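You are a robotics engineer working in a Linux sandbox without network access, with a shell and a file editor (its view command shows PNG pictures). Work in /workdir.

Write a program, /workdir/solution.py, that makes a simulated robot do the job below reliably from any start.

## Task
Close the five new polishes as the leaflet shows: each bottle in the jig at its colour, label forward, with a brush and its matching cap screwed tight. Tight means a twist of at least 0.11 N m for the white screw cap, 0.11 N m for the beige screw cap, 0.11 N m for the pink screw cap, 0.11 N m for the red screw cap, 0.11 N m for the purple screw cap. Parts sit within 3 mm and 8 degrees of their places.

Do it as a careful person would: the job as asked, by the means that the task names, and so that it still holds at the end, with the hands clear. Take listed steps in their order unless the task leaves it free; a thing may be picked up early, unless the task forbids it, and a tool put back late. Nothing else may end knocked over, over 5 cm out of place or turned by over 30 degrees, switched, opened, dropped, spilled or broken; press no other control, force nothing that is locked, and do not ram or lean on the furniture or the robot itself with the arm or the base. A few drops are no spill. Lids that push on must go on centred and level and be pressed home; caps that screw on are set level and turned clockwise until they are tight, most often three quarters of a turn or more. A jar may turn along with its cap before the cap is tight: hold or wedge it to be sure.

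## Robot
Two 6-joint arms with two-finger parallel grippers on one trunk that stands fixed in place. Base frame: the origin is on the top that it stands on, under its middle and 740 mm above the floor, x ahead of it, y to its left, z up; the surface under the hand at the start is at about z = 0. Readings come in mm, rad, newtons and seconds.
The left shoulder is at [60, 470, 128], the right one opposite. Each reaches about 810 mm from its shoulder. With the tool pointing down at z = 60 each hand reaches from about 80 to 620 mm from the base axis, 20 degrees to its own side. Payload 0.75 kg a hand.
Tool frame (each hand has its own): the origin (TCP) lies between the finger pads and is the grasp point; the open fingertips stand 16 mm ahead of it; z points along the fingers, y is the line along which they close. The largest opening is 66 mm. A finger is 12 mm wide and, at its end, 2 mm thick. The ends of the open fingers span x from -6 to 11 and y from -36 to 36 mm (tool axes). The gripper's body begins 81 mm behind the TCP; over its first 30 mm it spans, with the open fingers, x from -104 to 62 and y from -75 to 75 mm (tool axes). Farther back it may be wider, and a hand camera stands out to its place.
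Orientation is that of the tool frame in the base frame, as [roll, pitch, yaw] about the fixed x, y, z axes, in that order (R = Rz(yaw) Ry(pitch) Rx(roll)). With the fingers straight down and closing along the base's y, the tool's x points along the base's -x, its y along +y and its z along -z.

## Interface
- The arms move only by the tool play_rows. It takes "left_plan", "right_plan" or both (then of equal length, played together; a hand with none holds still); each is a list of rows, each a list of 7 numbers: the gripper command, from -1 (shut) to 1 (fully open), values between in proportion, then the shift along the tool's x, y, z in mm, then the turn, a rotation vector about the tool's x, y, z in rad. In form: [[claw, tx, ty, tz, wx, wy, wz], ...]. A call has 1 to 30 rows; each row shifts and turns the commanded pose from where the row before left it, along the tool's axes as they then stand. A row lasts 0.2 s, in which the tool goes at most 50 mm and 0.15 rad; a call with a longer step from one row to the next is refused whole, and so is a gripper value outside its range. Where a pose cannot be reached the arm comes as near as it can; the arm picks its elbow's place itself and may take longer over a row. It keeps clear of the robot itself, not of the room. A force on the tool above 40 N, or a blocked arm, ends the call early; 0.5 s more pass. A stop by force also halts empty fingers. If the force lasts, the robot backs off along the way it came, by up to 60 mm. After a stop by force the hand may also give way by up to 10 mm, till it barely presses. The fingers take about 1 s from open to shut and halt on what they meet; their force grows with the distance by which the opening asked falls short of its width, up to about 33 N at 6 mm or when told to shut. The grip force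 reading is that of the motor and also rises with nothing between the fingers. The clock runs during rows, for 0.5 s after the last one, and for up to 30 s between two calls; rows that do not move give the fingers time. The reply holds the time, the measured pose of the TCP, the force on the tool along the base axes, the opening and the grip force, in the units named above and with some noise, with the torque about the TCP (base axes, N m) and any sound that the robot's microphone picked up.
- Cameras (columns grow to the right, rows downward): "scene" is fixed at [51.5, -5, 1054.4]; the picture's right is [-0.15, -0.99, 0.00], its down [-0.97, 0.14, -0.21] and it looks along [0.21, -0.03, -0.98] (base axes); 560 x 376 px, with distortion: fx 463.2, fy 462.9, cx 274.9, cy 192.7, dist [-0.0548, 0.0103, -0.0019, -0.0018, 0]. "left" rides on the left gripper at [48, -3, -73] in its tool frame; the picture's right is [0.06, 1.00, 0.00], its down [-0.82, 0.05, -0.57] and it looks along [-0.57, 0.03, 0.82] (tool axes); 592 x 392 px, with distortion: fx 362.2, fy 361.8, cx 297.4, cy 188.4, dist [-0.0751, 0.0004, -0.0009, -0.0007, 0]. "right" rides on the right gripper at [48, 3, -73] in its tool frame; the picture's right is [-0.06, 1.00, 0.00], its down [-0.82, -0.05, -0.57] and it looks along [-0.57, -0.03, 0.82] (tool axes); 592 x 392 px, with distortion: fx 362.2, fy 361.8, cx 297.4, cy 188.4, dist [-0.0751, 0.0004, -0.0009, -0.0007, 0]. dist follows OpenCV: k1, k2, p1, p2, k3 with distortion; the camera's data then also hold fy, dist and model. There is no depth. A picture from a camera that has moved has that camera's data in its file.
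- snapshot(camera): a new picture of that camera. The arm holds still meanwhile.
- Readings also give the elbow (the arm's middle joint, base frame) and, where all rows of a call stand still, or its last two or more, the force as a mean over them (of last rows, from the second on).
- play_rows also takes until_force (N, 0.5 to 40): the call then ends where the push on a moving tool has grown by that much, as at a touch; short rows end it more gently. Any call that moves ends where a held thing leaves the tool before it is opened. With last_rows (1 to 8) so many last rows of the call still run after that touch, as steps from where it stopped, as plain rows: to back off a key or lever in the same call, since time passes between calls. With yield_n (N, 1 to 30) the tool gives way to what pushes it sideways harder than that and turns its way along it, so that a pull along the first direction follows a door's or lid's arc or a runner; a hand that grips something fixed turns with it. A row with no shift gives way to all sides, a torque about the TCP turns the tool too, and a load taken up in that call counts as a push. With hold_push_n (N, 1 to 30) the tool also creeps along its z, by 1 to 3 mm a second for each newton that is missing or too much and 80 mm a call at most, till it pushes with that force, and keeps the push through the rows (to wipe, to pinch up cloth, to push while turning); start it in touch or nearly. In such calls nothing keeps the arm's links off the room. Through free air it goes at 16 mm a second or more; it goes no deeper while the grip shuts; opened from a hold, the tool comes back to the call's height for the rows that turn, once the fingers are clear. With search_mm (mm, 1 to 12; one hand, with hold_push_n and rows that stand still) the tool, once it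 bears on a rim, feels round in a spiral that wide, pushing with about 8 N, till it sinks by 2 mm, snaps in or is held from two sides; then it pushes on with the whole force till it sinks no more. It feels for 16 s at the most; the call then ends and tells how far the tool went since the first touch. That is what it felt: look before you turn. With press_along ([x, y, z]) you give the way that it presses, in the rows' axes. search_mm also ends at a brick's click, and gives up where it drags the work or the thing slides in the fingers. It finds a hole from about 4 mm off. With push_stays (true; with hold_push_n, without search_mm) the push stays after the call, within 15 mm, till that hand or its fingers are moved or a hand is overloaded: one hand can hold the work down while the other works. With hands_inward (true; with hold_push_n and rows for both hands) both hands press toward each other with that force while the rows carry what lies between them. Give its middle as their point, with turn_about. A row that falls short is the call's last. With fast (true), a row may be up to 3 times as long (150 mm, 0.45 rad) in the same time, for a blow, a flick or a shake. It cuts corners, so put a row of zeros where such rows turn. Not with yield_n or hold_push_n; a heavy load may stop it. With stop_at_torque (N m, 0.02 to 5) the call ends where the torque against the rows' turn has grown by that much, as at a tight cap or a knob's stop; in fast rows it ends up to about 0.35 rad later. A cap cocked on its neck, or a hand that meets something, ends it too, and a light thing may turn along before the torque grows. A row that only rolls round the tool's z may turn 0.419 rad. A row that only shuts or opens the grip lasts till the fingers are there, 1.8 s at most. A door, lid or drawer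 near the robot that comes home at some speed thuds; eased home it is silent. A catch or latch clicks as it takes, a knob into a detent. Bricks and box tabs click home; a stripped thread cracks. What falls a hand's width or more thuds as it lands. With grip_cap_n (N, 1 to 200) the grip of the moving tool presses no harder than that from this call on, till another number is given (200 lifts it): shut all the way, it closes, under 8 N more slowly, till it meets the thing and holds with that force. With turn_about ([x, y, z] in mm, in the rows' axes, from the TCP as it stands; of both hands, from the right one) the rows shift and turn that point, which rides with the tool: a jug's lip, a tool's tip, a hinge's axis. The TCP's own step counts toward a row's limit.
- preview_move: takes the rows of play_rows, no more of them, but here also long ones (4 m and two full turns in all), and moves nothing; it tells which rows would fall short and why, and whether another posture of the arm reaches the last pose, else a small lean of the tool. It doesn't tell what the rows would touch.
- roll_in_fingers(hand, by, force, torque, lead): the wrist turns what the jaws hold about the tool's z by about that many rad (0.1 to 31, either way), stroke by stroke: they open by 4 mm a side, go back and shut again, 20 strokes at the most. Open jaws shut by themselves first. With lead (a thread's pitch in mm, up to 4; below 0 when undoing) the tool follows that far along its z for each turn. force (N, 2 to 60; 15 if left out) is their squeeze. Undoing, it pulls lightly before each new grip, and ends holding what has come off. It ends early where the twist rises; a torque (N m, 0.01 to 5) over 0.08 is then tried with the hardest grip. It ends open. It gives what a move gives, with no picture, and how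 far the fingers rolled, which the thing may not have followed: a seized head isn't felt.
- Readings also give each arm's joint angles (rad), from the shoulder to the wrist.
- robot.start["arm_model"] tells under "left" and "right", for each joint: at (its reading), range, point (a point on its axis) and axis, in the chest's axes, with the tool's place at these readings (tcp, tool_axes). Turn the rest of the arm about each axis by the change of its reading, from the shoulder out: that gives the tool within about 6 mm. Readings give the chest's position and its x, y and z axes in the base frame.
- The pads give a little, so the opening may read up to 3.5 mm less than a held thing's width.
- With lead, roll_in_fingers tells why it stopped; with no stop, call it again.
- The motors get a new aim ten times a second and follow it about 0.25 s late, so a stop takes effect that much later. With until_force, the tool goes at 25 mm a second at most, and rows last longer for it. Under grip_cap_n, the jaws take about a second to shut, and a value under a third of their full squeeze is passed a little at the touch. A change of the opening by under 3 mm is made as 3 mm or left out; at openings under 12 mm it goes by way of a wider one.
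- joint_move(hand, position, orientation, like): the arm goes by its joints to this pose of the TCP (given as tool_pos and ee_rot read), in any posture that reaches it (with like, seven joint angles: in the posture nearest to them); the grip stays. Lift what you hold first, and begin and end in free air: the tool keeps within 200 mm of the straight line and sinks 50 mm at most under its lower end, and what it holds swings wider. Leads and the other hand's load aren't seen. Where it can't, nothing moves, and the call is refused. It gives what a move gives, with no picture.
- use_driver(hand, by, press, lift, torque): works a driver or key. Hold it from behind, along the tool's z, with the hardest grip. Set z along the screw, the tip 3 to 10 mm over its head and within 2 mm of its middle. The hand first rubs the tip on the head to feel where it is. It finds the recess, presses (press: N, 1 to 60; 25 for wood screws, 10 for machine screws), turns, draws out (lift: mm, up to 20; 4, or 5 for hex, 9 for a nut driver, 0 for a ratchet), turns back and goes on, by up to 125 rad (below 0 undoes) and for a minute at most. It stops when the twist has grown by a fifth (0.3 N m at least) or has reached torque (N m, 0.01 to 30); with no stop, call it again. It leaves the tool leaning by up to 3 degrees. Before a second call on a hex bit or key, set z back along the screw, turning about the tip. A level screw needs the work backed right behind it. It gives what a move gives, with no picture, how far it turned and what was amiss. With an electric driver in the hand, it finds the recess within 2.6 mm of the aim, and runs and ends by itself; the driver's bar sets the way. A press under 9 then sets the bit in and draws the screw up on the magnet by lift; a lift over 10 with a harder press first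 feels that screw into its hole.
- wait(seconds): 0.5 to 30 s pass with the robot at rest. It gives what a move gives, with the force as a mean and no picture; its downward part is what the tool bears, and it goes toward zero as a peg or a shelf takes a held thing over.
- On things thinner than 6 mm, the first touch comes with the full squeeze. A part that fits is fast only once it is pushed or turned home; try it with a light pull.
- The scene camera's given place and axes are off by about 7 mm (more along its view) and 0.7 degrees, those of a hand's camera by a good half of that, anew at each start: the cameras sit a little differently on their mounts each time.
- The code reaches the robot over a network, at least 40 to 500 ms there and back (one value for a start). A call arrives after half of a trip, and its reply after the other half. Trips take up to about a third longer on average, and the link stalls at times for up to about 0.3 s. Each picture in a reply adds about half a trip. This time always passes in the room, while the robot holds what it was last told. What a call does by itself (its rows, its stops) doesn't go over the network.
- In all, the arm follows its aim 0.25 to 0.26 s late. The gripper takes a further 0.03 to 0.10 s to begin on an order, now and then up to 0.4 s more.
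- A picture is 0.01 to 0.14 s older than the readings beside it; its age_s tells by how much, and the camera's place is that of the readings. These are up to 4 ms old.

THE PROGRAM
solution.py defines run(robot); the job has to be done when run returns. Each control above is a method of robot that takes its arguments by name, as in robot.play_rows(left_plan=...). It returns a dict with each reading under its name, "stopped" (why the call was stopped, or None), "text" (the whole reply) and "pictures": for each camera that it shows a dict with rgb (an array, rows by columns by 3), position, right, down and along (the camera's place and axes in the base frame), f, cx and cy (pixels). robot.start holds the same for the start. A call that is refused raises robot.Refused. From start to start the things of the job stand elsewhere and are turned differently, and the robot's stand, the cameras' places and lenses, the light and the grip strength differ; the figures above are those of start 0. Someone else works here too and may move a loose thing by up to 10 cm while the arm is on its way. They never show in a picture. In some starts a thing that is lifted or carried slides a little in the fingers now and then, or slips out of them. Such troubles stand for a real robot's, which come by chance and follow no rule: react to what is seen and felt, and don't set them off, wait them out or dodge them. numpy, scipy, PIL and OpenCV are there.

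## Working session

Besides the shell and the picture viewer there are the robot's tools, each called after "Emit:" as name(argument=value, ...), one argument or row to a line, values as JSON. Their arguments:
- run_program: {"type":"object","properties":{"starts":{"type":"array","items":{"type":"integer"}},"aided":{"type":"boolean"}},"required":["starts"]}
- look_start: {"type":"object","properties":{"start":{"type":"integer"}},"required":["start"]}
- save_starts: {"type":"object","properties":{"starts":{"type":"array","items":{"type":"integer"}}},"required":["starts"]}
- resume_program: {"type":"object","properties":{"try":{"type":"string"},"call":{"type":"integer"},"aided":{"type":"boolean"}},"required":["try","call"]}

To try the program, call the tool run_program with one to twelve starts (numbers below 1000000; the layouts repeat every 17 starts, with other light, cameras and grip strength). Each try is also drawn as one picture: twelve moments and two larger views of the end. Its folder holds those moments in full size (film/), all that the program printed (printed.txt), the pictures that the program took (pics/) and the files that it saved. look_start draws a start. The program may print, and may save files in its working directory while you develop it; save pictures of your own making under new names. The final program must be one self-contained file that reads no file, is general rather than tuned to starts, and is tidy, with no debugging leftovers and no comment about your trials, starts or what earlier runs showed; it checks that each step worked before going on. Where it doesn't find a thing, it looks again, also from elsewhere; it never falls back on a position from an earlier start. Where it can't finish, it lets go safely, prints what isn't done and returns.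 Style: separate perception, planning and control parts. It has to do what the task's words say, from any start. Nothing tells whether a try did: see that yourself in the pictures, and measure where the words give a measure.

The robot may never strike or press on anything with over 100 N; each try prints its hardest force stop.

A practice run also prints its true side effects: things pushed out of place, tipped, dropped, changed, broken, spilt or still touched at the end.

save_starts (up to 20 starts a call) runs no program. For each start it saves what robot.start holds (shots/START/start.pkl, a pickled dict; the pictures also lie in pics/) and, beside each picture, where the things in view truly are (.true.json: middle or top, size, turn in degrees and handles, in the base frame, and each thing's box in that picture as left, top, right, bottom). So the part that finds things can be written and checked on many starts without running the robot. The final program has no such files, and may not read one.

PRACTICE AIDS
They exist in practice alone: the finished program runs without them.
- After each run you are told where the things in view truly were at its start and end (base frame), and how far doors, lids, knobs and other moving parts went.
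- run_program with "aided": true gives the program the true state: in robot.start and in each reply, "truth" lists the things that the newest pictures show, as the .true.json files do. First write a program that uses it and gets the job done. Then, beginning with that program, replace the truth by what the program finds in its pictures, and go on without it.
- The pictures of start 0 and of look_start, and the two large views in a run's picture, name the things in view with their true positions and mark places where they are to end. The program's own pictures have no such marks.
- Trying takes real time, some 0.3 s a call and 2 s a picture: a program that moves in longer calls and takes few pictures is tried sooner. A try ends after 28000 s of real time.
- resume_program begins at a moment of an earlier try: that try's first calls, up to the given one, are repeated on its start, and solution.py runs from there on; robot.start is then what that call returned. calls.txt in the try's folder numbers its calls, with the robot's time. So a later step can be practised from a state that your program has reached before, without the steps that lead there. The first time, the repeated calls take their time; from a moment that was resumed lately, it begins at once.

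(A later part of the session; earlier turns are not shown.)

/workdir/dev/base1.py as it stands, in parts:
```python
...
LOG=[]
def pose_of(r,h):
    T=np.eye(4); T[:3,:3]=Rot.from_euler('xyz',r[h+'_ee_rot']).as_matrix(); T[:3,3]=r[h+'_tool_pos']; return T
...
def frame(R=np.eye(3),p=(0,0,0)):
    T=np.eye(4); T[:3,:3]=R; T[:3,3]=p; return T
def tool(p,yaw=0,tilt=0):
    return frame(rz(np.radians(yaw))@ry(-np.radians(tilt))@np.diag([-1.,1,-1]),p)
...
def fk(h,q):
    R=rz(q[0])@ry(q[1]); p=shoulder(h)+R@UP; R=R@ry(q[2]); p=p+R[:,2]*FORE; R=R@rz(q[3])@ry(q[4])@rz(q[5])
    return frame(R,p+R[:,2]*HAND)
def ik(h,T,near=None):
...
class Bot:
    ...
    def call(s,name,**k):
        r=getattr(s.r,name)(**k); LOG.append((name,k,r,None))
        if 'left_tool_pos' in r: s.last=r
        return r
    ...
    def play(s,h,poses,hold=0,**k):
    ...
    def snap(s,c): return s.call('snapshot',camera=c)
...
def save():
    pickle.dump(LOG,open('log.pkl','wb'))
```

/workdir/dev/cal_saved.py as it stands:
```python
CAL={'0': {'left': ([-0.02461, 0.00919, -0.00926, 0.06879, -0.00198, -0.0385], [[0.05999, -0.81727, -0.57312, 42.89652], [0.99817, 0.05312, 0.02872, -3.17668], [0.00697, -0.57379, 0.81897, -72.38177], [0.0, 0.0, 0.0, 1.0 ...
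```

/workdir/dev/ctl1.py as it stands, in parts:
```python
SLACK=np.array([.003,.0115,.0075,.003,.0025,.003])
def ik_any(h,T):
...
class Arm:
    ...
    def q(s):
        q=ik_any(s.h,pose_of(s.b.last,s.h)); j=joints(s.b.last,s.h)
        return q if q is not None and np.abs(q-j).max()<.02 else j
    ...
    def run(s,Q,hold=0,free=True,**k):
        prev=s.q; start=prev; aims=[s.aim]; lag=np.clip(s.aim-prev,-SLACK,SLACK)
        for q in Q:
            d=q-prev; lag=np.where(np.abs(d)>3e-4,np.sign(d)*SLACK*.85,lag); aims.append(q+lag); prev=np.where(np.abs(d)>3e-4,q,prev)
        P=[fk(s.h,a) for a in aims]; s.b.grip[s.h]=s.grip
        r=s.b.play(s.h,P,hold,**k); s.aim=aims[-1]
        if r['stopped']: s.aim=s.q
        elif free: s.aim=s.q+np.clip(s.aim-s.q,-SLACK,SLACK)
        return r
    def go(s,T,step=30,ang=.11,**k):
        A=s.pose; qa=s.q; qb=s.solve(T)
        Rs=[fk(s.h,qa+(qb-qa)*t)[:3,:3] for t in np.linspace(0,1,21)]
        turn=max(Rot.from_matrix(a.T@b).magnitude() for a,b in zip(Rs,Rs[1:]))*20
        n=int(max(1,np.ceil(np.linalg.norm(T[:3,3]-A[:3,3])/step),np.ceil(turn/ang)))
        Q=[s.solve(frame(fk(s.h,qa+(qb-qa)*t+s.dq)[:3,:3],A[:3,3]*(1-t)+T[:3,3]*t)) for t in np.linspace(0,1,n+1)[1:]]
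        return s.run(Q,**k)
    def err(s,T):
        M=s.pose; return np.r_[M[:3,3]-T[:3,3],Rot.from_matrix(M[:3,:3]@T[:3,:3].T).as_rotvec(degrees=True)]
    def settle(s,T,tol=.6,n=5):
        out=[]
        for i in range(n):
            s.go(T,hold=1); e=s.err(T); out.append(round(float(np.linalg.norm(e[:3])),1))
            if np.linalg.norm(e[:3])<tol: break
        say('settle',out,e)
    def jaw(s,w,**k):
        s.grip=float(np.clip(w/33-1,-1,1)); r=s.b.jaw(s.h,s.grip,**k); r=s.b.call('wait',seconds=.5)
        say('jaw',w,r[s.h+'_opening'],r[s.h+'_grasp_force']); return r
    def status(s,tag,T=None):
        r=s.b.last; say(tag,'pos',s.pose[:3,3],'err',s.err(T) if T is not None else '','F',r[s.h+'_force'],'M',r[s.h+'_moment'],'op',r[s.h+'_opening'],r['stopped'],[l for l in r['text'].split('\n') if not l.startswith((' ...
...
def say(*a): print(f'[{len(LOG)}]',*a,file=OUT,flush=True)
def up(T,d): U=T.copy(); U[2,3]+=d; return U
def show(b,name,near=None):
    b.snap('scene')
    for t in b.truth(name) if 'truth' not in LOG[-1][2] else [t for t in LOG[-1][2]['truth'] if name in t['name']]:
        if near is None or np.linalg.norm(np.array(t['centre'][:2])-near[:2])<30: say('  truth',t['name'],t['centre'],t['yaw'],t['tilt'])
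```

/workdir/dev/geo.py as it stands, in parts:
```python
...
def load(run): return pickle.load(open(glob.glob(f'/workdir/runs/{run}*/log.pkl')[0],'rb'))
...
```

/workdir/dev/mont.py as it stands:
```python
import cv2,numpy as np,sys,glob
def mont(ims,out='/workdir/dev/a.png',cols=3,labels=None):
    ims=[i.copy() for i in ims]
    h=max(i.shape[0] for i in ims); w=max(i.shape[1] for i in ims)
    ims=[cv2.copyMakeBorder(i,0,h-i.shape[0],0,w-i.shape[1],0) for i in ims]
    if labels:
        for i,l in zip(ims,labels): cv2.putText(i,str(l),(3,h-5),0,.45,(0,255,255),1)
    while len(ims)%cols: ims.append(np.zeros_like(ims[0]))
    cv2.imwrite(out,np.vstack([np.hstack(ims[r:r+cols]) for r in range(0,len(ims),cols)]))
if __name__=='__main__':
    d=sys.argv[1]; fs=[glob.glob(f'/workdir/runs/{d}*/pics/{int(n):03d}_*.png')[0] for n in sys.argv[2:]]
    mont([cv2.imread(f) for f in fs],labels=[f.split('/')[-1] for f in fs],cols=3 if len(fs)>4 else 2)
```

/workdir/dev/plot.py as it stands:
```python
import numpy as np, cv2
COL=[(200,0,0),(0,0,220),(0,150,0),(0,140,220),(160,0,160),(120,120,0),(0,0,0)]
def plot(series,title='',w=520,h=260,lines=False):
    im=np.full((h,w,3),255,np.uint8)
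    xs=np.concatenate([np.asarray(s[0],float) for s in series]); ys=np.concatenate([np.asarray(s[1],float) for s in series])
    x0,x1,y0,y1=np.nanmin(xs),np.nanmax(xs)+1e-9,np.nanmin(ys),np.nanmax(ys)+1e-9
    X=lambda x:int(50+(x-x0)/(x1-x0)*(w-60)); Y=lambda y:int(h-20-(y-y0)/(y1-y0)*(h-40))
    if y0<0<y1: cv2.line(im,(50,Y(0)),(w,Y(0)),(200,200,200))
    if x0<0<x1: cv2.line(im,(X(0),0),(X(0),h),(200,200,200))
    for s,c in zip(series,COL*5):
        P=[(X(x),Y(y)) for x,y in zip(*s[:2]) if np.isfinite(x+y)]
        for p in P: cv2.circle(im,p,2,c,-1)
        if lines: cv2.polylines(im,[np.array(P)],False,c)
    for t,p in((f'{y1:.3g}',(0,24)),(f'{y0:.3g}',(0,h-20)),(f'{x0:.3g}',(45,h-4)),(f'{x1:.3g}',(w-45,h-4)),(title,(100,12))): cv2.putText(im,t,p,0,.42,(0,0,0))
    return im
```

```bash
cd /workdir/dev; cat > t8.py <<'EOF'
from base1 import *
from geo import load
import sys
np.set_printoptions(precision=1,suppress=True,linewidth=170,formatter={'float':lambda x:f'{x:6.1f}'})
L=load(sys.argv[1]); h=sys.argv[2]; a,b=map(int,sys.argv[3:5])
C=pose_of(L[0][2],h); pc=pq=None
for i,(n,k,r,_) in enumerate(L[1:],2):
    if n=='play_rows' and h+'_plan' in k:
        for row in k[h+'_plan']: C=C@frame(Rot.from_rotvec(row[4:]).as_matrix(),row[1:4])
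        qc=ik(h,C); q=ik(h,pose_of(r,h))
        if a<=i<=b and pc is not None: print(i,len(k[h+'_plan']),'dc',(qc-pc)[[0,1,2,4]]*1e3,'dq',(q-pq)[[0,1,2,4]]*1e3,'lag',(qc-q)[[0,1,2,4]]*1e3)
        pc,pq=qc,q
EOF
python3 t8.py 005 left 20 33; python3 t8.py 005 left 49 58;  python3 t8.py 005 right 93 119;  python3 t8.py 005 right 162 174; python3 mont.py 005 21 34 64 84 126 141 177 191 216
```

```text
20 7 dc [  -0.9 -151.1 -129.4  265.1] dq [   4.1 -139.8 -116.0  252.6] lag [  -0.4   -2.7  -18.6   14.7]
23 13 dc [-553.3  867.8 -1222.6  378.1] dq [-555.1  858.2 -1230.4  389.3] lag [   1.4    6.9  -10.8    3.5]
25 3 dc [   4.7   25.0  135.9 -157.8] dq [   4.0   30.8  106.9 -141.2] lag [   2.1    1.1   18.1  -13.1]
26 2 dc [  -5.1  -19.6   20.4  -16.0] dq [  -0.0    0.0   26.1  -22.2] lag [  -2.9  -18.5   12.4   -6.9]
27 2 dc [  -0.3  -10.9  -12.3    5.3] dq [   0.2   -0.8    0.5   -0.3] lag [  -3.4  -28.6   -0.5   -1.3]
28 2 dc [  -0.5   -9.9   -4.0    5.7] dq [  -0.2   -4.8   -7.2    9.7] lag [  -3.7  -33.6    2.8   -5.3]
29 2 dc [  -0.4   -5.0   12.7   -4.2] dq [  -0.5   -7.5   -1.5    1.0] lag [  -3.6  -31.2   17.0  -10.5]
32 4 dc [  -0.1   24.9   13.3  -20.4] dq [  -0.2   -1.7   24.5  -30.5] lag [  -3.4   -4.5    5.8   -0.4]
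33 4 dc [  -0.1    9.2   -5.4   -5.9] dq [  -1.0    2.9   -2.1    1.4] lag [  -2.6    1.8    2.4   -7.7]
50 3 dc [  -5.4   67.4   76.7 -124.5] dq [  -0.1   48.6   71.3 -118.9] lag [  -3.6    7.8    9.0   -1.7]
51 2 dc [  -4.2    8.9  -12.7    4.2] dq [  -0.8    6.6    1.5   -1.9] lag [  -6.9   10.1   -5.2    4.4]
52 2 dc [  -3.3    2.3   -0.8    2.5] dq [  -4.5    4.1   -0.9    3.2] lag [  -5.8    8.3   -5.0    3.7]
53 2 dc [   5.1   -0.1   -0.0   -4.3] dq [  -0.1    3.8   -2.0    1.1] lag [  -0.5    4.5   -3.0   -1.6]
54 2 dc [   0.3  -19.5   12.7   -1.0] dq [   0.3   -2.8    4.9   -4.6] lag [  -0.5  -12.2    4.8    2.0]
56 6 dc [   0.6   82.0   59.7 -122.2] dq [  -0.4   61.0   56.2 -118.7] lag [   0.4    8.8    8.3   -1.4]
57 2 dc [   0.5    0.0  -12.8    0.1] dq [  -0.0    1.5   -0.4   -0.1] lag [   0.9    7.3   -4.0   -1.3]
58 2 dc [   0.4  -19.5   -0.4    0.2] dq [   0.1    0.5   -1.3   -0.1] lag [   1.2  -12.7   -3.2   -1.0]
94 3 dc [  -5.1   37.4   81.0 -111.7] dq [  -1.2   37.2   61.2  -99.8] lag [  -4.2    5.4   11.9  -12.1]
95 2 dc [  -1.1  -19.7    6.5   -5.7] dq [  -1.9    0.1   12.8  -14.0] lag [  -3.5  -14.3    5.6   -3.7]
96 2 dc [   5.1   -2.9  -12.6    7.6] dq [   2.7   -0.8   -0.2    1.6] lag [  -1.1  -16.4   -6.8    2.3]
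97 2 dc [  -5.1   -1.9   -4.2    6.1] dq [  -2.9   -4.0   -0.7    6.2] lag [  -3.3  -14.3  -10.3    2.1]
98 2 dc [   5.2   19.5   -3.4    0.2] dq [   0.6   -0.6   -4.5    0.4] lag [   1.2    5.8   -9.2    1.9]
100 7 dc [   0.0   33.3   55.0  -79.9] dq [  -0.7   30.7   37.8  -72.5] lag [   1.9    8.4    8.0   -5.5]
101 2 dc [   0.2    1.9    3.4   -2.9] dq [   0.6    1.4    5.3   -4.8] lag [   1.4    8.9    6.1   -3.5]
102 2 dc [  -0.0    0.4  -12.7    4.2] dq [   0.4    4.3   -0.8    1.6] lag [   1.0    5.0   -5.8   -0.9]
103 2 dc [  -5.1  -19.6    0.2   -0.1] dq [   0.0   -0.1   -0.9    0.0] lag [  -4.1  -14.5   -4.7   -1.0]
104 2 dc [  -0.0   -0.2   12.6   -0.1] dq [  -3.1   -0.5    4.7   -3.9] lag [  -1.0  -14.3    3.2    2.8]
105 2 dc [   5.1    0.0  -12.8    3.5] dq [   1.6   -0.5    0.1   -0.3] lag [   2.6  -13.7   -9.6    6.6]
107 1 dc [   0.0    0.0    0.0    0.0] dq [   3.3   -0.6   -1.7    1.1] lag [  -0.7  -13.2   -7.9    5.5]
110 10 dc [  -4.1  -77.8 -139.8  218.5] dq [  -1.1  -77.5 -132.7  215.0] lag [  -3.7  -13.5  -15.0    9.0]
113 7 dc [ 337.0  506.3 -777.5  288.8] dq [ 335.1  488.1 -782.0  295.1] lag [  -1.8    4.7  -10.5    2.7]
115 2 dc [  -5.1  -21.2   69.2  -64.1] dq [  -5.2    1.5   47.4  -54.0] lag [  -1.7  -18.0   11.3   -7.4]
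116 2 dc [   5.1   -8.2   18.1   -9.4] dq [  -0.3    0.8   13.2   -7.1] lag [   3.7  -27.0   16.2   -9.7]
117 2 dc [   2.0   -9.1    5.0   -2.3] dq [   5.4   -7.8   10.1   -7.1] lag [   0.4  -28.3   11.1   -4.9]
118 2 dc [  -5.1   -1.5  -12.4    4.1] dq [  -0.3   -0.5   -2.0    4.5] lag [  -4.4  -29.3    0.8   -5.3]
119 2 dc [  -2.2   -0.8   -0.7   -0.1] dq [  -0.9   -1.3    0.7   -1.4] lag [  -5.6  -28.8   -0.6   -4.1]
162 10 dc [ 601.0  623.5 -811.4  109.9] dq [ 604.7  610.1 -809.6  108.2] lag [  -1.9    6.3  -14.2    2.3]
164 2 dc [  -7.2   13.3   38.2  -50.6] dq [  -5.9   15.3   21.9  -46.0] lag [  -3.1    4.3    2.2   -2.3]
165 2 dc [  -1.3  -19.6    1.6   -0.9] dq [  -1.5    0.5    3.4   -4.5] lag [  -2.9  -15.8    0.4    1.3]
166 2 dc [  -0.2   -6.4  -12.7    4.2] dq [  -1.1    0.5   -2.2    6.1] lag [  -2.0  -22.7  -10.2   -0.6]
167 2 dc [   5.2   -6.9   12.8   -4.3] dq [   2.6   -2.9   -0.2    0.7] lag [   0.6  -26.6    2.8   -5.6]
168 2 dc [  -5.1   -3.9    0.5   -3.1] dq [  -0.3   -5.1    0.3   -4.4] lag [  -4.3  -25.4    3.1   -4.3]
171 5 dc [  -0.8   30.3   20.5  -31.0] dq [  -1.6    0.5   16.6  -30.8] lag [  -3.5    4.4    7.0   -4.5]
173 8 dc [   0.4   24.0   30.0  -41.7] dq [  -0.4   23.3   31.9  -41.1] lag [  -2.8    5.1    5.1   -5.1]
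174 5 dc [   5.1   12.3   15.6  -27.3] dq [   3.2   14.9    7.7  -19.7] lag [  -0.9    2.4   13.0  -12.8]
```

View /workdir/dev/a.png

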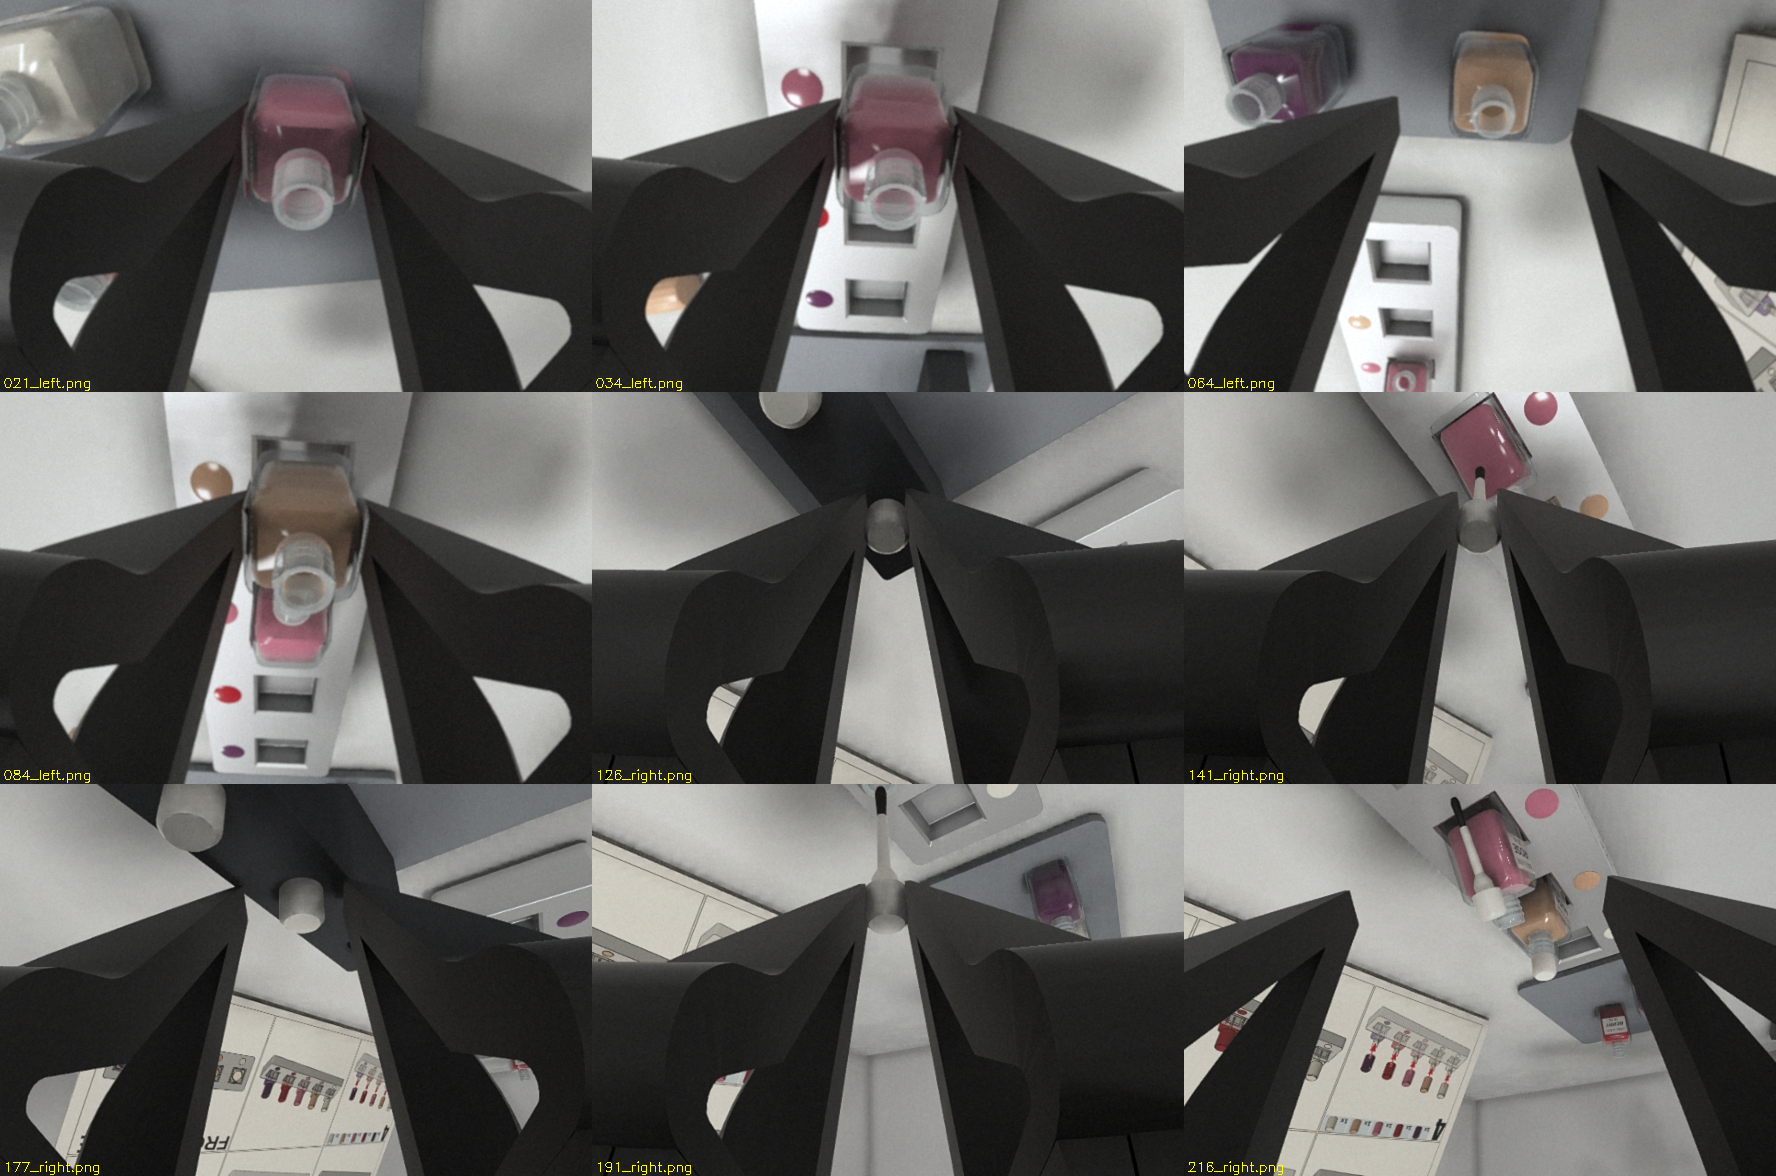

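```bash
cd /workdir/dev; cat > e2.py <<'EOF'
def run(robot):
    b=Bot(robot); L=Arm(b,'left',CAL['0']['left']); R=Arm(b,'right',CAL['0']['right']); h='left'
    try:
        R.go(tool([280,-330,200],20)); rng=np.random.default_rng(1); D=[]
        for pos in ([306,-20,110],[280,230,130]):
            L.go(tool(pos,-60),hold=5); qc=L.q.copy(); q0=qc.copy(); rec=[]
            for amp in (100,-100,-40,40,20,20,-20,-20,-10,-10,10,10,5,5,5,5,-5,-5,-5,-5,-5,-5,-5,-5,-5,-5,-5,-5,2,2,2,2,2,2,2,2,2,2,2,2,2,2,2,2,2,2,2,2,2,2):
                qn=qc+amp*1e-3*np.array([.3,-.7,.7,.4,-.7,.5])
                b.play(h,[fk(h,qc),fk(h,(qc+qn)/2),fk(h,qn)]); qc=qn; rec.append(np.r_[b.last['t'],qc-q0,L.q-q0])
                for i in range(3 if abs(amp)>5 else 1):
                    b.call('wait',seconds=.5); rec.append(np.r_[b.last['t'],qc-q0,L.q-q0])
            D.append(np.array(rec)); L.aim=L.q
        pickle.dump(D,open('steps.pkl','wb'))
    finally: save()
EOF
cat base1.py cal_saved.py ctl1.py e2.py > ../solution.py
```

```text
(no output)
```

Emit:
run_program(
  starts=[0],
)

```text
start 0: the program ran to its end; ended at 315 s after 251 calls; force stops 0; side effects: none; picture: runs/006_start0/film.png
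truly, at the start (base frame, mm): capping jig middle [300.0, 0.0, 12.0], turned -90.0 degrees; square white bottle middle [274.0, 268.0, 34.0], turned -90.0 degrees; polish brush middle [353.0, -194.0, 38.0], turned -90.0 degrees; square beige bottle middle [346.0, 206.0, 34.0], turned -90.0 degrees; polish brush middle [353.0, -231.0, 38.0], turned -90.0 degrees; square pink bottle middle [299.0, 327.0, 34.0], turned -11.0 degrees; polish brush middle [353.0, -268.0, 38.0], turned -90.0 degrees; square red bottle middle [322.0, 264.0, 34.0], turned -15.0 degrees; polish brush middle [353.0, -305.0, 38.0], turned -90.0 degrees; square purple bottle middle [274.0, 206.0, 34.0], turned -90.0 degrees; polish brush middle [353.0, -342.0, 38.0], turned -90.0 degrees; white screw cap middle [167.0, -364.0, 11.0], turned 11.0 degrees; beige screw cap middle [185.0, -128.0, 11.0], turned 110.0 degrees; pink screw cap middle [354.0, -421.0, 11.0], turned 170.0 degrees; red screw cap middle [166.0, -220.0, 11.0], turned 17.0 degrees; purple screw cap middle [283.0, -280.0, 19.0], turned 10.0 degrees
truly, at the end (base frame, mm): capping jig middle [300.0, 0.0, 12.0], turned -90.0 degrees; square white bottle middle [274.0, 268.0, 34.0], turned -90.0 degrees; polish brush middle [353.0, -194.0, 38.0], turned -90.0 degrees; square beige bottle middle [346.0, 206.0, 34.0], turned -90.0 degrees; polish brush middle [353.0, -231.0, 38.0], turned -90.0 degrees; square pink bottle middle [299.0, 327.0, 34.0], turned -11.0 degrees; polish brush middle [353.0, -268.0, 38.0], turned -90.0 degrees; square red bottle middle [322.0, 264.0, 34.0], turned -15.0 degrees; polish brush middle [353.0, -305.0, 38.0], turned -90.0 degrees; square purple bottle middle [274.0, 206.0, 34.0], turned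 -90.0 degrees; polish brush middle [353.0, -342.0, 38.0], turned -90.0 degrees; white screw cap middle [167.0, -364.0, 11.0], turned 11.0 degrees; beige screw cap middle [185.0, -128.0, 11.0], turned 110.0 degrees; pink screw cap middle [354.0, -421.0, 11.0], turned 170.0 degrees; red screw cap middle [166.0, -220.0, 11.0], turned 17.0 degrees; purple screw cap middle [283.0, -280.0, 19.0], turned 10.0 degrees
```

```bash
cd /workdir/dev; cat > t9.py <<'EOF'
import pickle,numpy as np
from plot import plot
from mont import mont
D=pickle.load(open('../runs/006_start0/steps.pkl','rb')); ims=[]
for j in range(6):
    for d in D:
        d=d[8:]; t=np.arange(len(d))
        ims.append(plot([(t,d[:,1+j]*1e3),(t,d[:,7+j]*1e3)],f'j{j}',w=850,h=200,lines=True))
for d in D: print(np.round((d[:9,1:7]-d[:9,7:])*1e3,1))
mont(ims,cols=2)
EOF
python3 t9.py
```

```text
[[  2.  -23.5   2.5   4.5   0.8  -1.6]
 [  1.9 -22.8  -0.2   4.5   0.9  -3.7]
 [  2.  -22.1  -0.8   4.5   0.8  -3.7]
 [  1.9 -21.6  -0.7   4.5   0.2  -3.7]
 [ -0.1   5.5  -8.8   2.    3.9  -7.3]
 [  0.2   4.   -4.7   2.    1.3  -6.9]
 [  0.1   3.2  -2.9   2.    0.3  -6.9]
 [  0.2   2.7  -2.    2.   -0.1  -6.8]
 [ -1.3   6.9 -11.9  -0.9   5.6  -2.3]]
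[[  4.9  -0.6   1.3   2.1  -0.7   4.6]
 [  4.4   0.9  -1.3   2.2   0.4   4. ]
 [  4.4   0.7  -1.8   2.2   1.1   4. ]
 [  4.4   1.   -2.5   2.2   1.5   3.9]
 [ -6.   22.  -23.2   0.5  13.2  -5.1]
 [ -4.7  21.5 -21.5   0.5  12.2  -3.6]
 [ -4.1  21.9 -21.7   1.   13.9  -3.3]
 [ -3.8  21.4 -20.4   1.   13.2  -3.1]
 [ -4.9  22.1 -23.3   1.2  15.2  -3.8]]
```

View /workdir/dev/a.png

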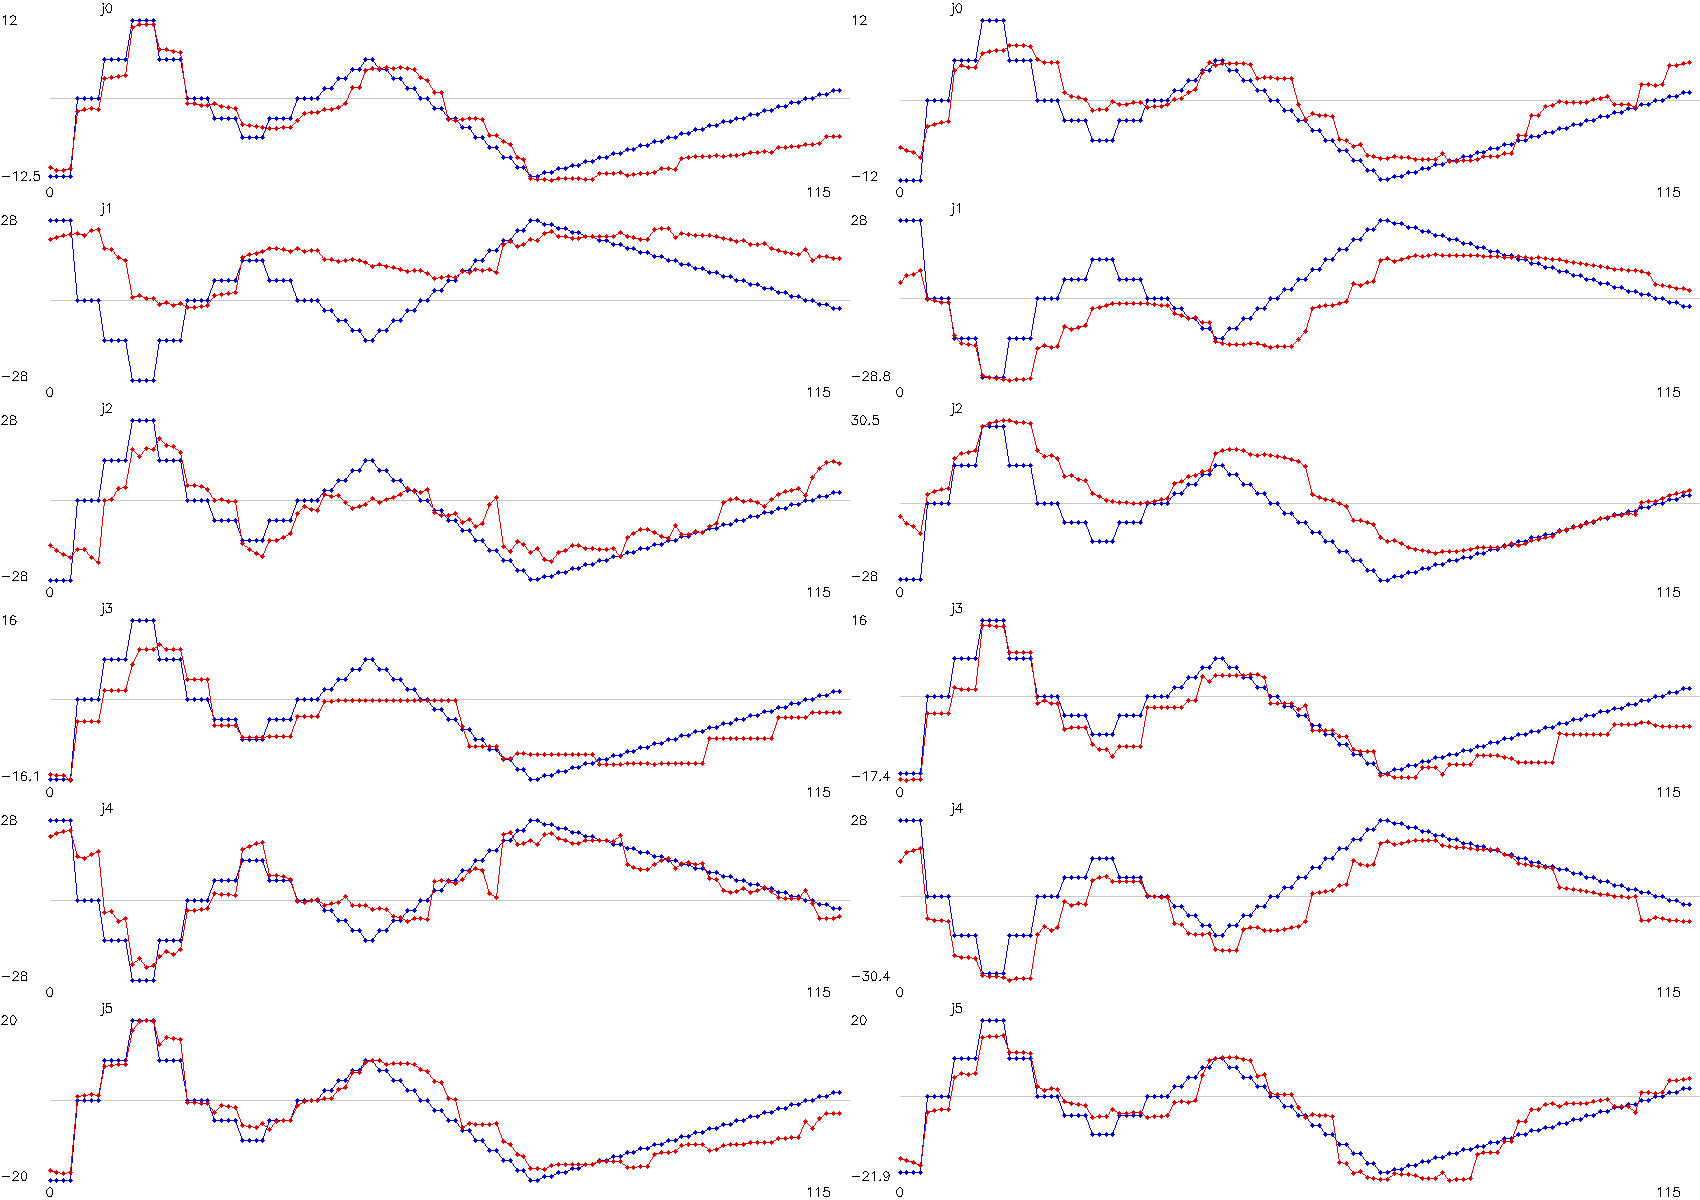

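```bash
cd /workdir/dev; tail -4 ../runs/005_start0/calls.txt; python3 - <<'EOF'
s=open('ctl1.py').read()
s=s.replace("SLACK=np.array([.003,.0115,.0075,.003,.0025,.003])","SLACK=np.array([.0022,.010,.006,.002,.002,.002]); STIR=np.array([.001,.005,.0025,.003,.004,.004])")
s=s.replace("d=q-prev; lag=np.where(np.abs(d)>3e-4,np.sign(d)*SLACK*.85,lag); aims.append(q+lag); prev=np.where(np.abs(d)>3e-4,q,prev)",
"d=q-prev; go=np.abs(d)>STIR; lag=np.where(go,np.sign(d)*SLACK,lag); aims.append(q+lag); prev=np.where(go,q,prev)")
s=s.replace("lag=np.clip(s.aim-prev,-SLACK,SLACK)","lag=np.clip(s.aim-prev,-SLACK,SLACK) if free else s.aim-prev")
s=s.replace('''    def settle(s,T,tol=.6,n=5):
        out=[]
        for i in range(n):
            s.go(T,hold=1); e=s.err(T); out.append(round(float(np.linalg.norm(e[:3])),1))
            if np.linalg.norm(e[:3])<tol: break
        say('settle',out,e)''','''    def settle(s,T,tol=.5,n=8,ztol=2):
        out=[]; s.go(T,hold=3)
        for i in range(n):
            e=s.err(T); out.append((round(float(np.linalg.norm(e[:2])),1),round(float(e[2]),1)))
            if np.linalg.norm(e[:2])<tol and abs(e[2])<ztol: break
            U=T.copy(); U[:2,3]+=.25*e[:2]
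            if abs(e[2])<ztol: U[2,3]+=e[2]
            s.go(U,hold=2)
        say('settle',out,e[3:])''')
open('ctl1.py','w').write(s)
EOF
cat > e3.py <<'EOF'
def run(robot):
    b=Bot(robot); L=Arm(b,'left',CAL['0']['left']); R=Arm(b,'right',CAL['0']['right'])
    try:
        c=np.array([185,-128,11.]); a=np.array([-.94,-.34,0])
        G=tool(c-a*5,20,-38); G[:3,3]-=G[:3,2]*12
        R.go(up(R.pose,50)); R.go(up(G,100)); b.snap('right'); R.jaw(40); R.settle(up(G,30)); b.snap('right'); R.settle(G,ztol=1.2); b.snap('right'); b.snap('scene')
        R.jaw(0); R.status('gripped',G); b.snap('right')
        cap=frame(np.c_[np.cross([0,0,1],-a),[0,0,1],-a],c); hold=np.linalg.inv(R.pose)@cap
        R.go(up(G,100),step=12,hold=1); b.snap('right'); show(b,'beige screw')
        P=tool([0,0,0],65,52); P[:3,3]=np.array([306.5,54.3,61+16.])-P[:3,:3]@hold[:3,3]
        R.go(up(P,60)); b.snap('right'); R.settle(up(P,16)); b.snap('right'); show(b,'beige screw')
        for dz in (12,9,6,3,0,-2,-4,-6,-8,-10):
            R.go(up(P,dz),step=4,hold=2); R.status(f'down {dz}',up(P,dz))
            if dz%3==0: b.snap('right')
            if R.err(up(P,dz))[2]>3.5: break
        show(b,'beige screw'); R.go(R.pose)
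        R.jaw(36); R.status('released'); b.snap('right'); show(b,'beige screw'); R.go(up(P,60),step=12); b.snap('right'); show(b,'beige screw')
        R.go(tool([280,-330,200],20))
        z=[t for t in LOG[-2][2]['truth'] if 'beige screw' in t['name']][0]['centre'][2] if 0 else None
        b.snap('scene'); z=[t for t in LOG[-1][2]['truth'] if 'beige screw' in t['name']][0]['centre'][2]
        S=tool([306.5,54.3,z+16-2],-150); L.go(up(S,60)); L.jaw(38); b.snap('left'); L.settle(up(S,25)); b.snap('left'); L.settle(S); b.snap('left')
        L.jaw(0); L.status('gripped',S); b.snap('left'); say(b.last['text'])
        for i in range(16):
            r=b.call('play_rows',left_plan=[[-1,0,0,.1,0,0,.2]]*1+[[-1,0,0,0,0,0,0]]*2); L.status(f'turn {i} {L.q[5]:.2f}',S)
            if i%4==3: show(b,'beige screw')
            if abs(r['left_moment'][2])>.2 or L.q[5]>2.7: break
        b.snap('left')
    finally: save()
EOF
cat base1.py cal_saved.py ctl1.py e3.py > ../solution.py; python3 -c "
from base1 import *
print(ik('right',tool([190,-126,20],20,-38)),ik('right',tool([300,45,90],65,52)),ik('left',tool([306,54,90],-150)),ik('left',tool([306,54,90],90)))"
```

```text
191 230.3 s play_rows
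192 230.6 s snapshot
193 234.1 s play_rows
194 234.4 s snapshot
[1.   0.57 1.61 0.39 1.52 0.52] [ 1.13  0.37  1.81 -0.01  0.05  0.01] [-1.04  0.49  1.34  0.    1.32  1.58] [-1.04  0.49  1.34  0.    1.32 -2.61]
```

```bash
cd /workdir/dev; sed -i 's/P=tool(\[0,0,0\],65,52)/P=tool([0,0,0],30,52)/; s/S=tool(\[306.5,54.3,z+16-2\],-150)/S=tool([306.5,54.3,z+16-2],50)/' e3.py; cat base1.py cal_saved.py ctl1.py e3.py > ../solution.py; python3 -c "
from base1 import *
print(ik('right',tool([300,45,90],30,52)),ik('right',tool([300,45,150],30,52)),ik('left',tool([306,54,90],50)))"
```

```text
[ 1.34  0.48  1.63 -1.16  0.68  1.64] [ 1.34  0.39  1.56 -0.99  0.75  1.42] [-1.04  0.49  1.34  0.    1.32 -1.91]
```

Emit:
resume_program(
  try="runs/005_start0",
  call=193,
  aided=true,
)

```text
start 0: the program ran to its end; ended at 376 s after 115 calls; force stops 0; side effects: pb cap beige is still touched; picture: runs/007_start0/film.png
truly, at the start (base frame, mm): capping jig middle [300.0, 0.0, 12.0], turned -90.0 degrees; square white bottle middle [274.0, 268.0, 34.0], turned -90.0 degrees; polish brush middle [353.0, -194.0, 38.0], turned -90.0 degrees; square beige bottle middle [346.0, 206.0, 34.0], turned -90.0 degrees; polish brush middle [353.0, -231.0, 38.0], turned -90.0 degrees; square pink bottle middle [299.0, 327.0, 34.0], turned -11.0 degrees; polish brush middle [353.0, -268.0, 38.0], turned -90.0 degrees; square red bottle middle [322.0, 264.0, 34.0], turned -15.0 degrees; polish brush middle [353.0, -305.0, 38.0], turned -90.0 degrees; square purple bottle middle [274.0, 206.0, 34.0], turned -90.0 degrees; polish brush middle [353.0, -342.0, 38.0], turned -90.0 degrees; white screw cap middle [167.0, -364.0, 11.0], turned 11.0 degrees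; beige screw cap middle [185.0, -128.0, 11.0], turned 110.0 degrees; pink screw cap middle [354.0, -421.0, 11.0], turned 170.0 degrees; red screw cap middle [166.0, -220.0, 11.0], turned 17.0 degrees; purple screw cap middle [283.0, -280.0, 19.0], turned 10.0 degrees
truly, at the end (base frame, mm): capping jig middle [300.0, 0.0, 12.0], turned -90.0 degrees; square white bottle middle [274.0, 268.0, 34.0], turned -90.0 degrees; square beige bottle middle [306.0, 54.0, 39.0], turned -92.0 degrees; square pink bottle middle [306.0, 8.0, 39.0], turned -90.0 degrees; polish brush middle [350.0, -270.0, 38.0], turned -90.0 degrees; polish brush middle [350.0, -306.0, 38.0], turned -89.0 degrees; square purple bottle middle [274.0, 206.0, 34.0], turned -90.0 degrees; polish brush middle [351.0, -343.0, 38.0], turned -89.0 degrees; white screw cap middle [167.0, -364.0, 11.0], turned 11.0 degrees; beige screw cap middle [306.0, 54.0, 73.0], turned 26.0 degrees; pink screw cap middle [354.0, -421.0, 11.0], turned 170.0 degrees; red screw cap middle [166.0, -220.0, 11.0], turned 17.0 degrees; purple screw cap middle [281.0, -283.0, 19.0], turned 11.0 degrees; cap board middle [307.0, -270.0, 27.0], turned -90.0 degrees; bottle board middle [310.0, 268.0, 4.0], turned -90.0 degrees; polish batch leaflet middle [578.0, 39.0, 133.0], turned -79.0 degrees
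```

```bash
cd /workdir; cut -c1-230 runs/007_start0/out.txt | sed 's/  */ /g; s/ None \[\]//' | grep -v '^right_\|^left_\|^chest'; ls runs/007_start0/pics | grep png | grep -v scene | tr '\n' ' ' | tail -c 450
```

```text
[6] jaw 40 39.9 0.1
[15] settle [(1.2, 4.2), (2.0, -1.3), (0.9, -1.7), (0.6, -1.9), (0.6, -2.1), (0.7, -2.1), (0.7, -1.6), (1.0, -1.8)] [-0.14 0.03 -0.19]
[25] settle [(0.6, -0.8), (1.0, -2.6), (0.9, -1.4), (0.5, -1.2), (0.2, -1.4), (0.2, -1.2), (0.6, -0.1), (0.5, 0.2)] [-0.05 -0.23 0.04]
[29] jaw 0 21.0 32.8
[29] gripped pos [ 195.89 -123.96 21.33] err [-0.75 -0.19 0.87 0. 0.11 -0.38] F [4.6, 5.5, -0.2] M [-0.02, 0.07, 0.03] op 21.0
[33] truth beige screw cap [185.0, -129.0, 111.0] 110.0 90
[43] settle [(0.5, 5.3), (0.7, 0.2), (1.0, -3.8), (0.7, -3.2), (0.8, -1.7), (1.2, -0.7), (1.0, -0.5), (0.4, -1.1)] [-0.09 -0.05 0.13]
[45] truth beige screw cap [305.0, 54.0, 92.0] -152.0 0
[46] down 12 pos [297.04 49.02 103.71] err [-0.42 -0.23 3.12 0.17 -0. -0.02] F [-0.2, -1.0, 2.5] M [-0.09, -0.05, -0.11] op 21.0
[48] down 9 pos [297.31 49.54 98.15] err [-0.15 0.28 0.55 0.44 0.12 -0.15] F [0.3, 1.5, 2.0] M [-0.1, -0.02, -0.19] op 21.0
[50] down 6 pos [297.22 49.3 94.75] err [-0.24 0.04 0.16 -0.15 -0.1 0.11] F [0.3, 1.0, 2.6] M [-0.03, 0.05, -0.14] op 21.0
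[52] down 3 pos [297.14 49.45 91.46] err [-0.32 0.19 -0.13 -0.43 -0.25 0.27] F [-0.1, 0.7, 2.3] M [-0.08, -0.01, -0.17] op 21.0
[54] down 0 pos [296.6 50.12 89.12] err [-0.86 0.86 0.53 0.33 0.16 0.29] F [-0.1, 1.3, 2.3] M [-0.12, -0.1, -0.09] op 21.0
[56] down -2 pos [297.83 49.44 85.7 ] err [ 0.37 0.18 -0.9 0.4 0.01 -0.25] F [0.1, 0.8, 1.6] M [0.09, 0.12, 0.08] op 21.0
[57] down -4 pos [297.51 48.23 84.6 ] err [ 0.04 -1.03 0.01 -0.09 -0.06 -0.09] F [-0.7, 1.5, 1.4] M [-0.06, -0.01, -0.15] op 21.0
[58] down -6 pos [297.12 48.5 82.03] err [-0.34 -0.75 -0.57 -0.18 0.01 0.03] F [0.0, -1.1, 2.3] M [-0.03, 0.04, -0.14] op 21.0
[60] down -8 pos [297.25 48.88 81.91] err [-0.21 -0.38 1.32 -0.27 -0.27 0.22] F [-1.0, -3.5, 4.7] M [-0.05, 0.07, -0.08] op 21.0
[61] down -10 pos [298.2 50.16 81.7 ] err [ 0.74 0.9 3.11 0.09 -0.43 0.08] F [-1.6, -7.5, 6.5] M [-0.03, -0.02, 0.12] op 21.0
[62] truth beige screw cap [307.0, 55.0, 71.0] -152.0 0
[65] jaw 36 36.0 0.0
[65] released pos [298.27 49.96 76.86] err F [-0.9, -2.6, 1.3] M [-0.06, -0.09, -0.08] op 36.0
[67] truth beige screw cap [307.0, 55.0, 71.0] -152.0 0
[70] truth beige screw cap [307.0, 55.0, 71.0] -152.0 0
[75] jaw 38 38.1 0.1
[81] settle [(1.4, 0.3), (1.0, -0.1), (0.1, -4.0), (0.1, -3.4), (0.2, -0.4)] [-0.12 -0.02 0.09]
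[91] settle [(1.0, 3.2), (1.2, -0.0), (0.9, -3.2), (0.6, -1.8), (1.3, -1.9), (1.1, -3.9), (0.9, -3.2), (0.8, -1.2)] [ 0.04 0.33 -0.18]
[94] jaw 0 20.4 32.8
[94] gripped pos [306.25 54.05 82.08] err [-0.25 -0.25 -2.92 -0.03 0.09 -0.21] F [3.6, -6.6, 0.7] M [0.14, 0.13, -0.02] op 20.4
[95] t: 351.2
[96] turn 0 -1.68 pos [305.46 54.03 82.21] err [ -1.04 -0.27 -2.79 0.06 0.01 -11.19] F [1.7, -1.7, -0.6] M [-0.15, -0.14, 0.02] op 20.4
[97] turn 1 -1.47 pos [305.56 54.14 82.41] err [ -0.94 -0.16 -2.59 0.01 0. -22.79] F [2.6, -4.1, -0.6] M [-0.06, -0.09, 0.02] op 20.4
[98] turn 2 -1.28 pos [305.37 54.23 82.42] err [ -1.13 -0.07 -2.58 0.08 -0.03 -34.06] F [2.8, -3.7, 0.5] M [0.01, -0.01, 0.08] op 20.4
[99] turn 3 -1.08 pos [305.38 54.43 82.32] err [ -1.12 0.13 -2.68 0.08 0. -45.44] F [0.6, -1.5, 0.4] M [-0.19, -0.05, 0.07] op 20.4
[100] truth beige screw cap [306.0, 54.0, 71.0] 163.0 0
[101] turn 4 -0.88 pos [305.38 54.53 82.53] err [ -1.12 0.23 -2.47 0.1 -0.01 -56.84] F [-0.5, 0.5, 0.3] M [-0.2, -0.06, 0.04] op 20.4
[102] turn 5 -0.68 pos [305.38 54.54 82.82] err [ -1.12 0.24 -2.18 0.08 0.06 -68.58] F [-0.4, 0.4, -0.4] M [-0.21, -0.07, 0.1] op 20.4
[103] turn 6 -0.47 pos [305.58 54.64 83.01] err [ -0.92 0.34 -1.99 0. 0.03 -80.05] F [-1.7, 1.1, -0.3] M [-0.07, -0.09, 0.01] op 20.4
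[104] turn 7 -0.28 pos [305.49 54.63 83.14] err [ -1.01 0.33 -1.86 0.15 0.04 -91.52] F [1.3, -2.3, -0.3] M [0.03, 0.01, -0.01] op 20.4
[105] truth beige screw cap [306.0, 54.0, 72.0] 117.0 0
[106] turn 8 -0.08 pos [305.69 54.74 83.32] err [ -0.81 0.44 -1.68 0.08 0.07 -102.65] F [-0.8, 1.0, -0.4] M [-0.16, -0.03, 0.09] op 20.4
[107] turn 9 0.12 pos [305.79 54.83 83.33] err [ -0.71 0.53 -1.67 0.1 0. -114.09] F [0.5, -0.1, 0.1] M [-0.13, -0.03, 0.04] op 20.4
[108] turn 10 0.32 pos [305.98 54.83 83.52] err [ -0.52 0.53 -1.48 0.06 -0.04 -125.8 ] F [2.5, -3.8, -0.2] M [0.14, 0.17, 0.05] op 20.4
[109] turn 11 0.53 pos [306.18 54.96 83.59] err [ -0.32 0.66 -1.41 -0.1 -0.05 -137.22] F [1.1, -1.9, 0.2] M [0.08, -0.02, 0.01] op 20.4
[110] truth beige screw cap [306.0, 54.0, 72.0] 71.0 0
[111] turn 12 0.72 pos [306.08 54.94 83.72] err [ -0.42 0.64 -1.28 0.05 -0.05 -148.51] F [1.4, -2.6, -0.7] M [0.08, 0.06, 0.02] op 20.4
[112] turn 13 0.92 pos [306.19 54.93 83.84] err [ -0.31 0.63 -1.16 0.16 0.01 -160.02] F [-0.1, -0.5, 0.6] M [-0.1, 0.01, 0.07] op 20.4
[113] turn 14 1.12 pos [306.38 54.94 83.82] err [ -0.12 0.64 -1.18 0.07 -0.1 -171.53] F [1.1, -2.0, 0.5] M [0.03, 0.06, 0.02] op 20.4
[114] turn 15 1.32 pos [306.38 54.94 83.92] err [ -0.12 0.64 -1.08 -0.13 0.06 177.31] F [1.2, -1.4, -0.2] M [-0.04, -0.05, 0.08] op 20.4
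[115] truth beige screw cap [306.0, 54.0, 73.0] 26.0 0
230_right.png 243_right.png 254_right.png 258_right.png 260_right.png 263_right.png 273_right.png 276_right.png 278_right.png 280_right.png 282_right.png 284_right.png 288_right.png 296_right.png 299_right.png 306_left.png 312_left.png 323_left.png 326_left.png 348_left.png 
```

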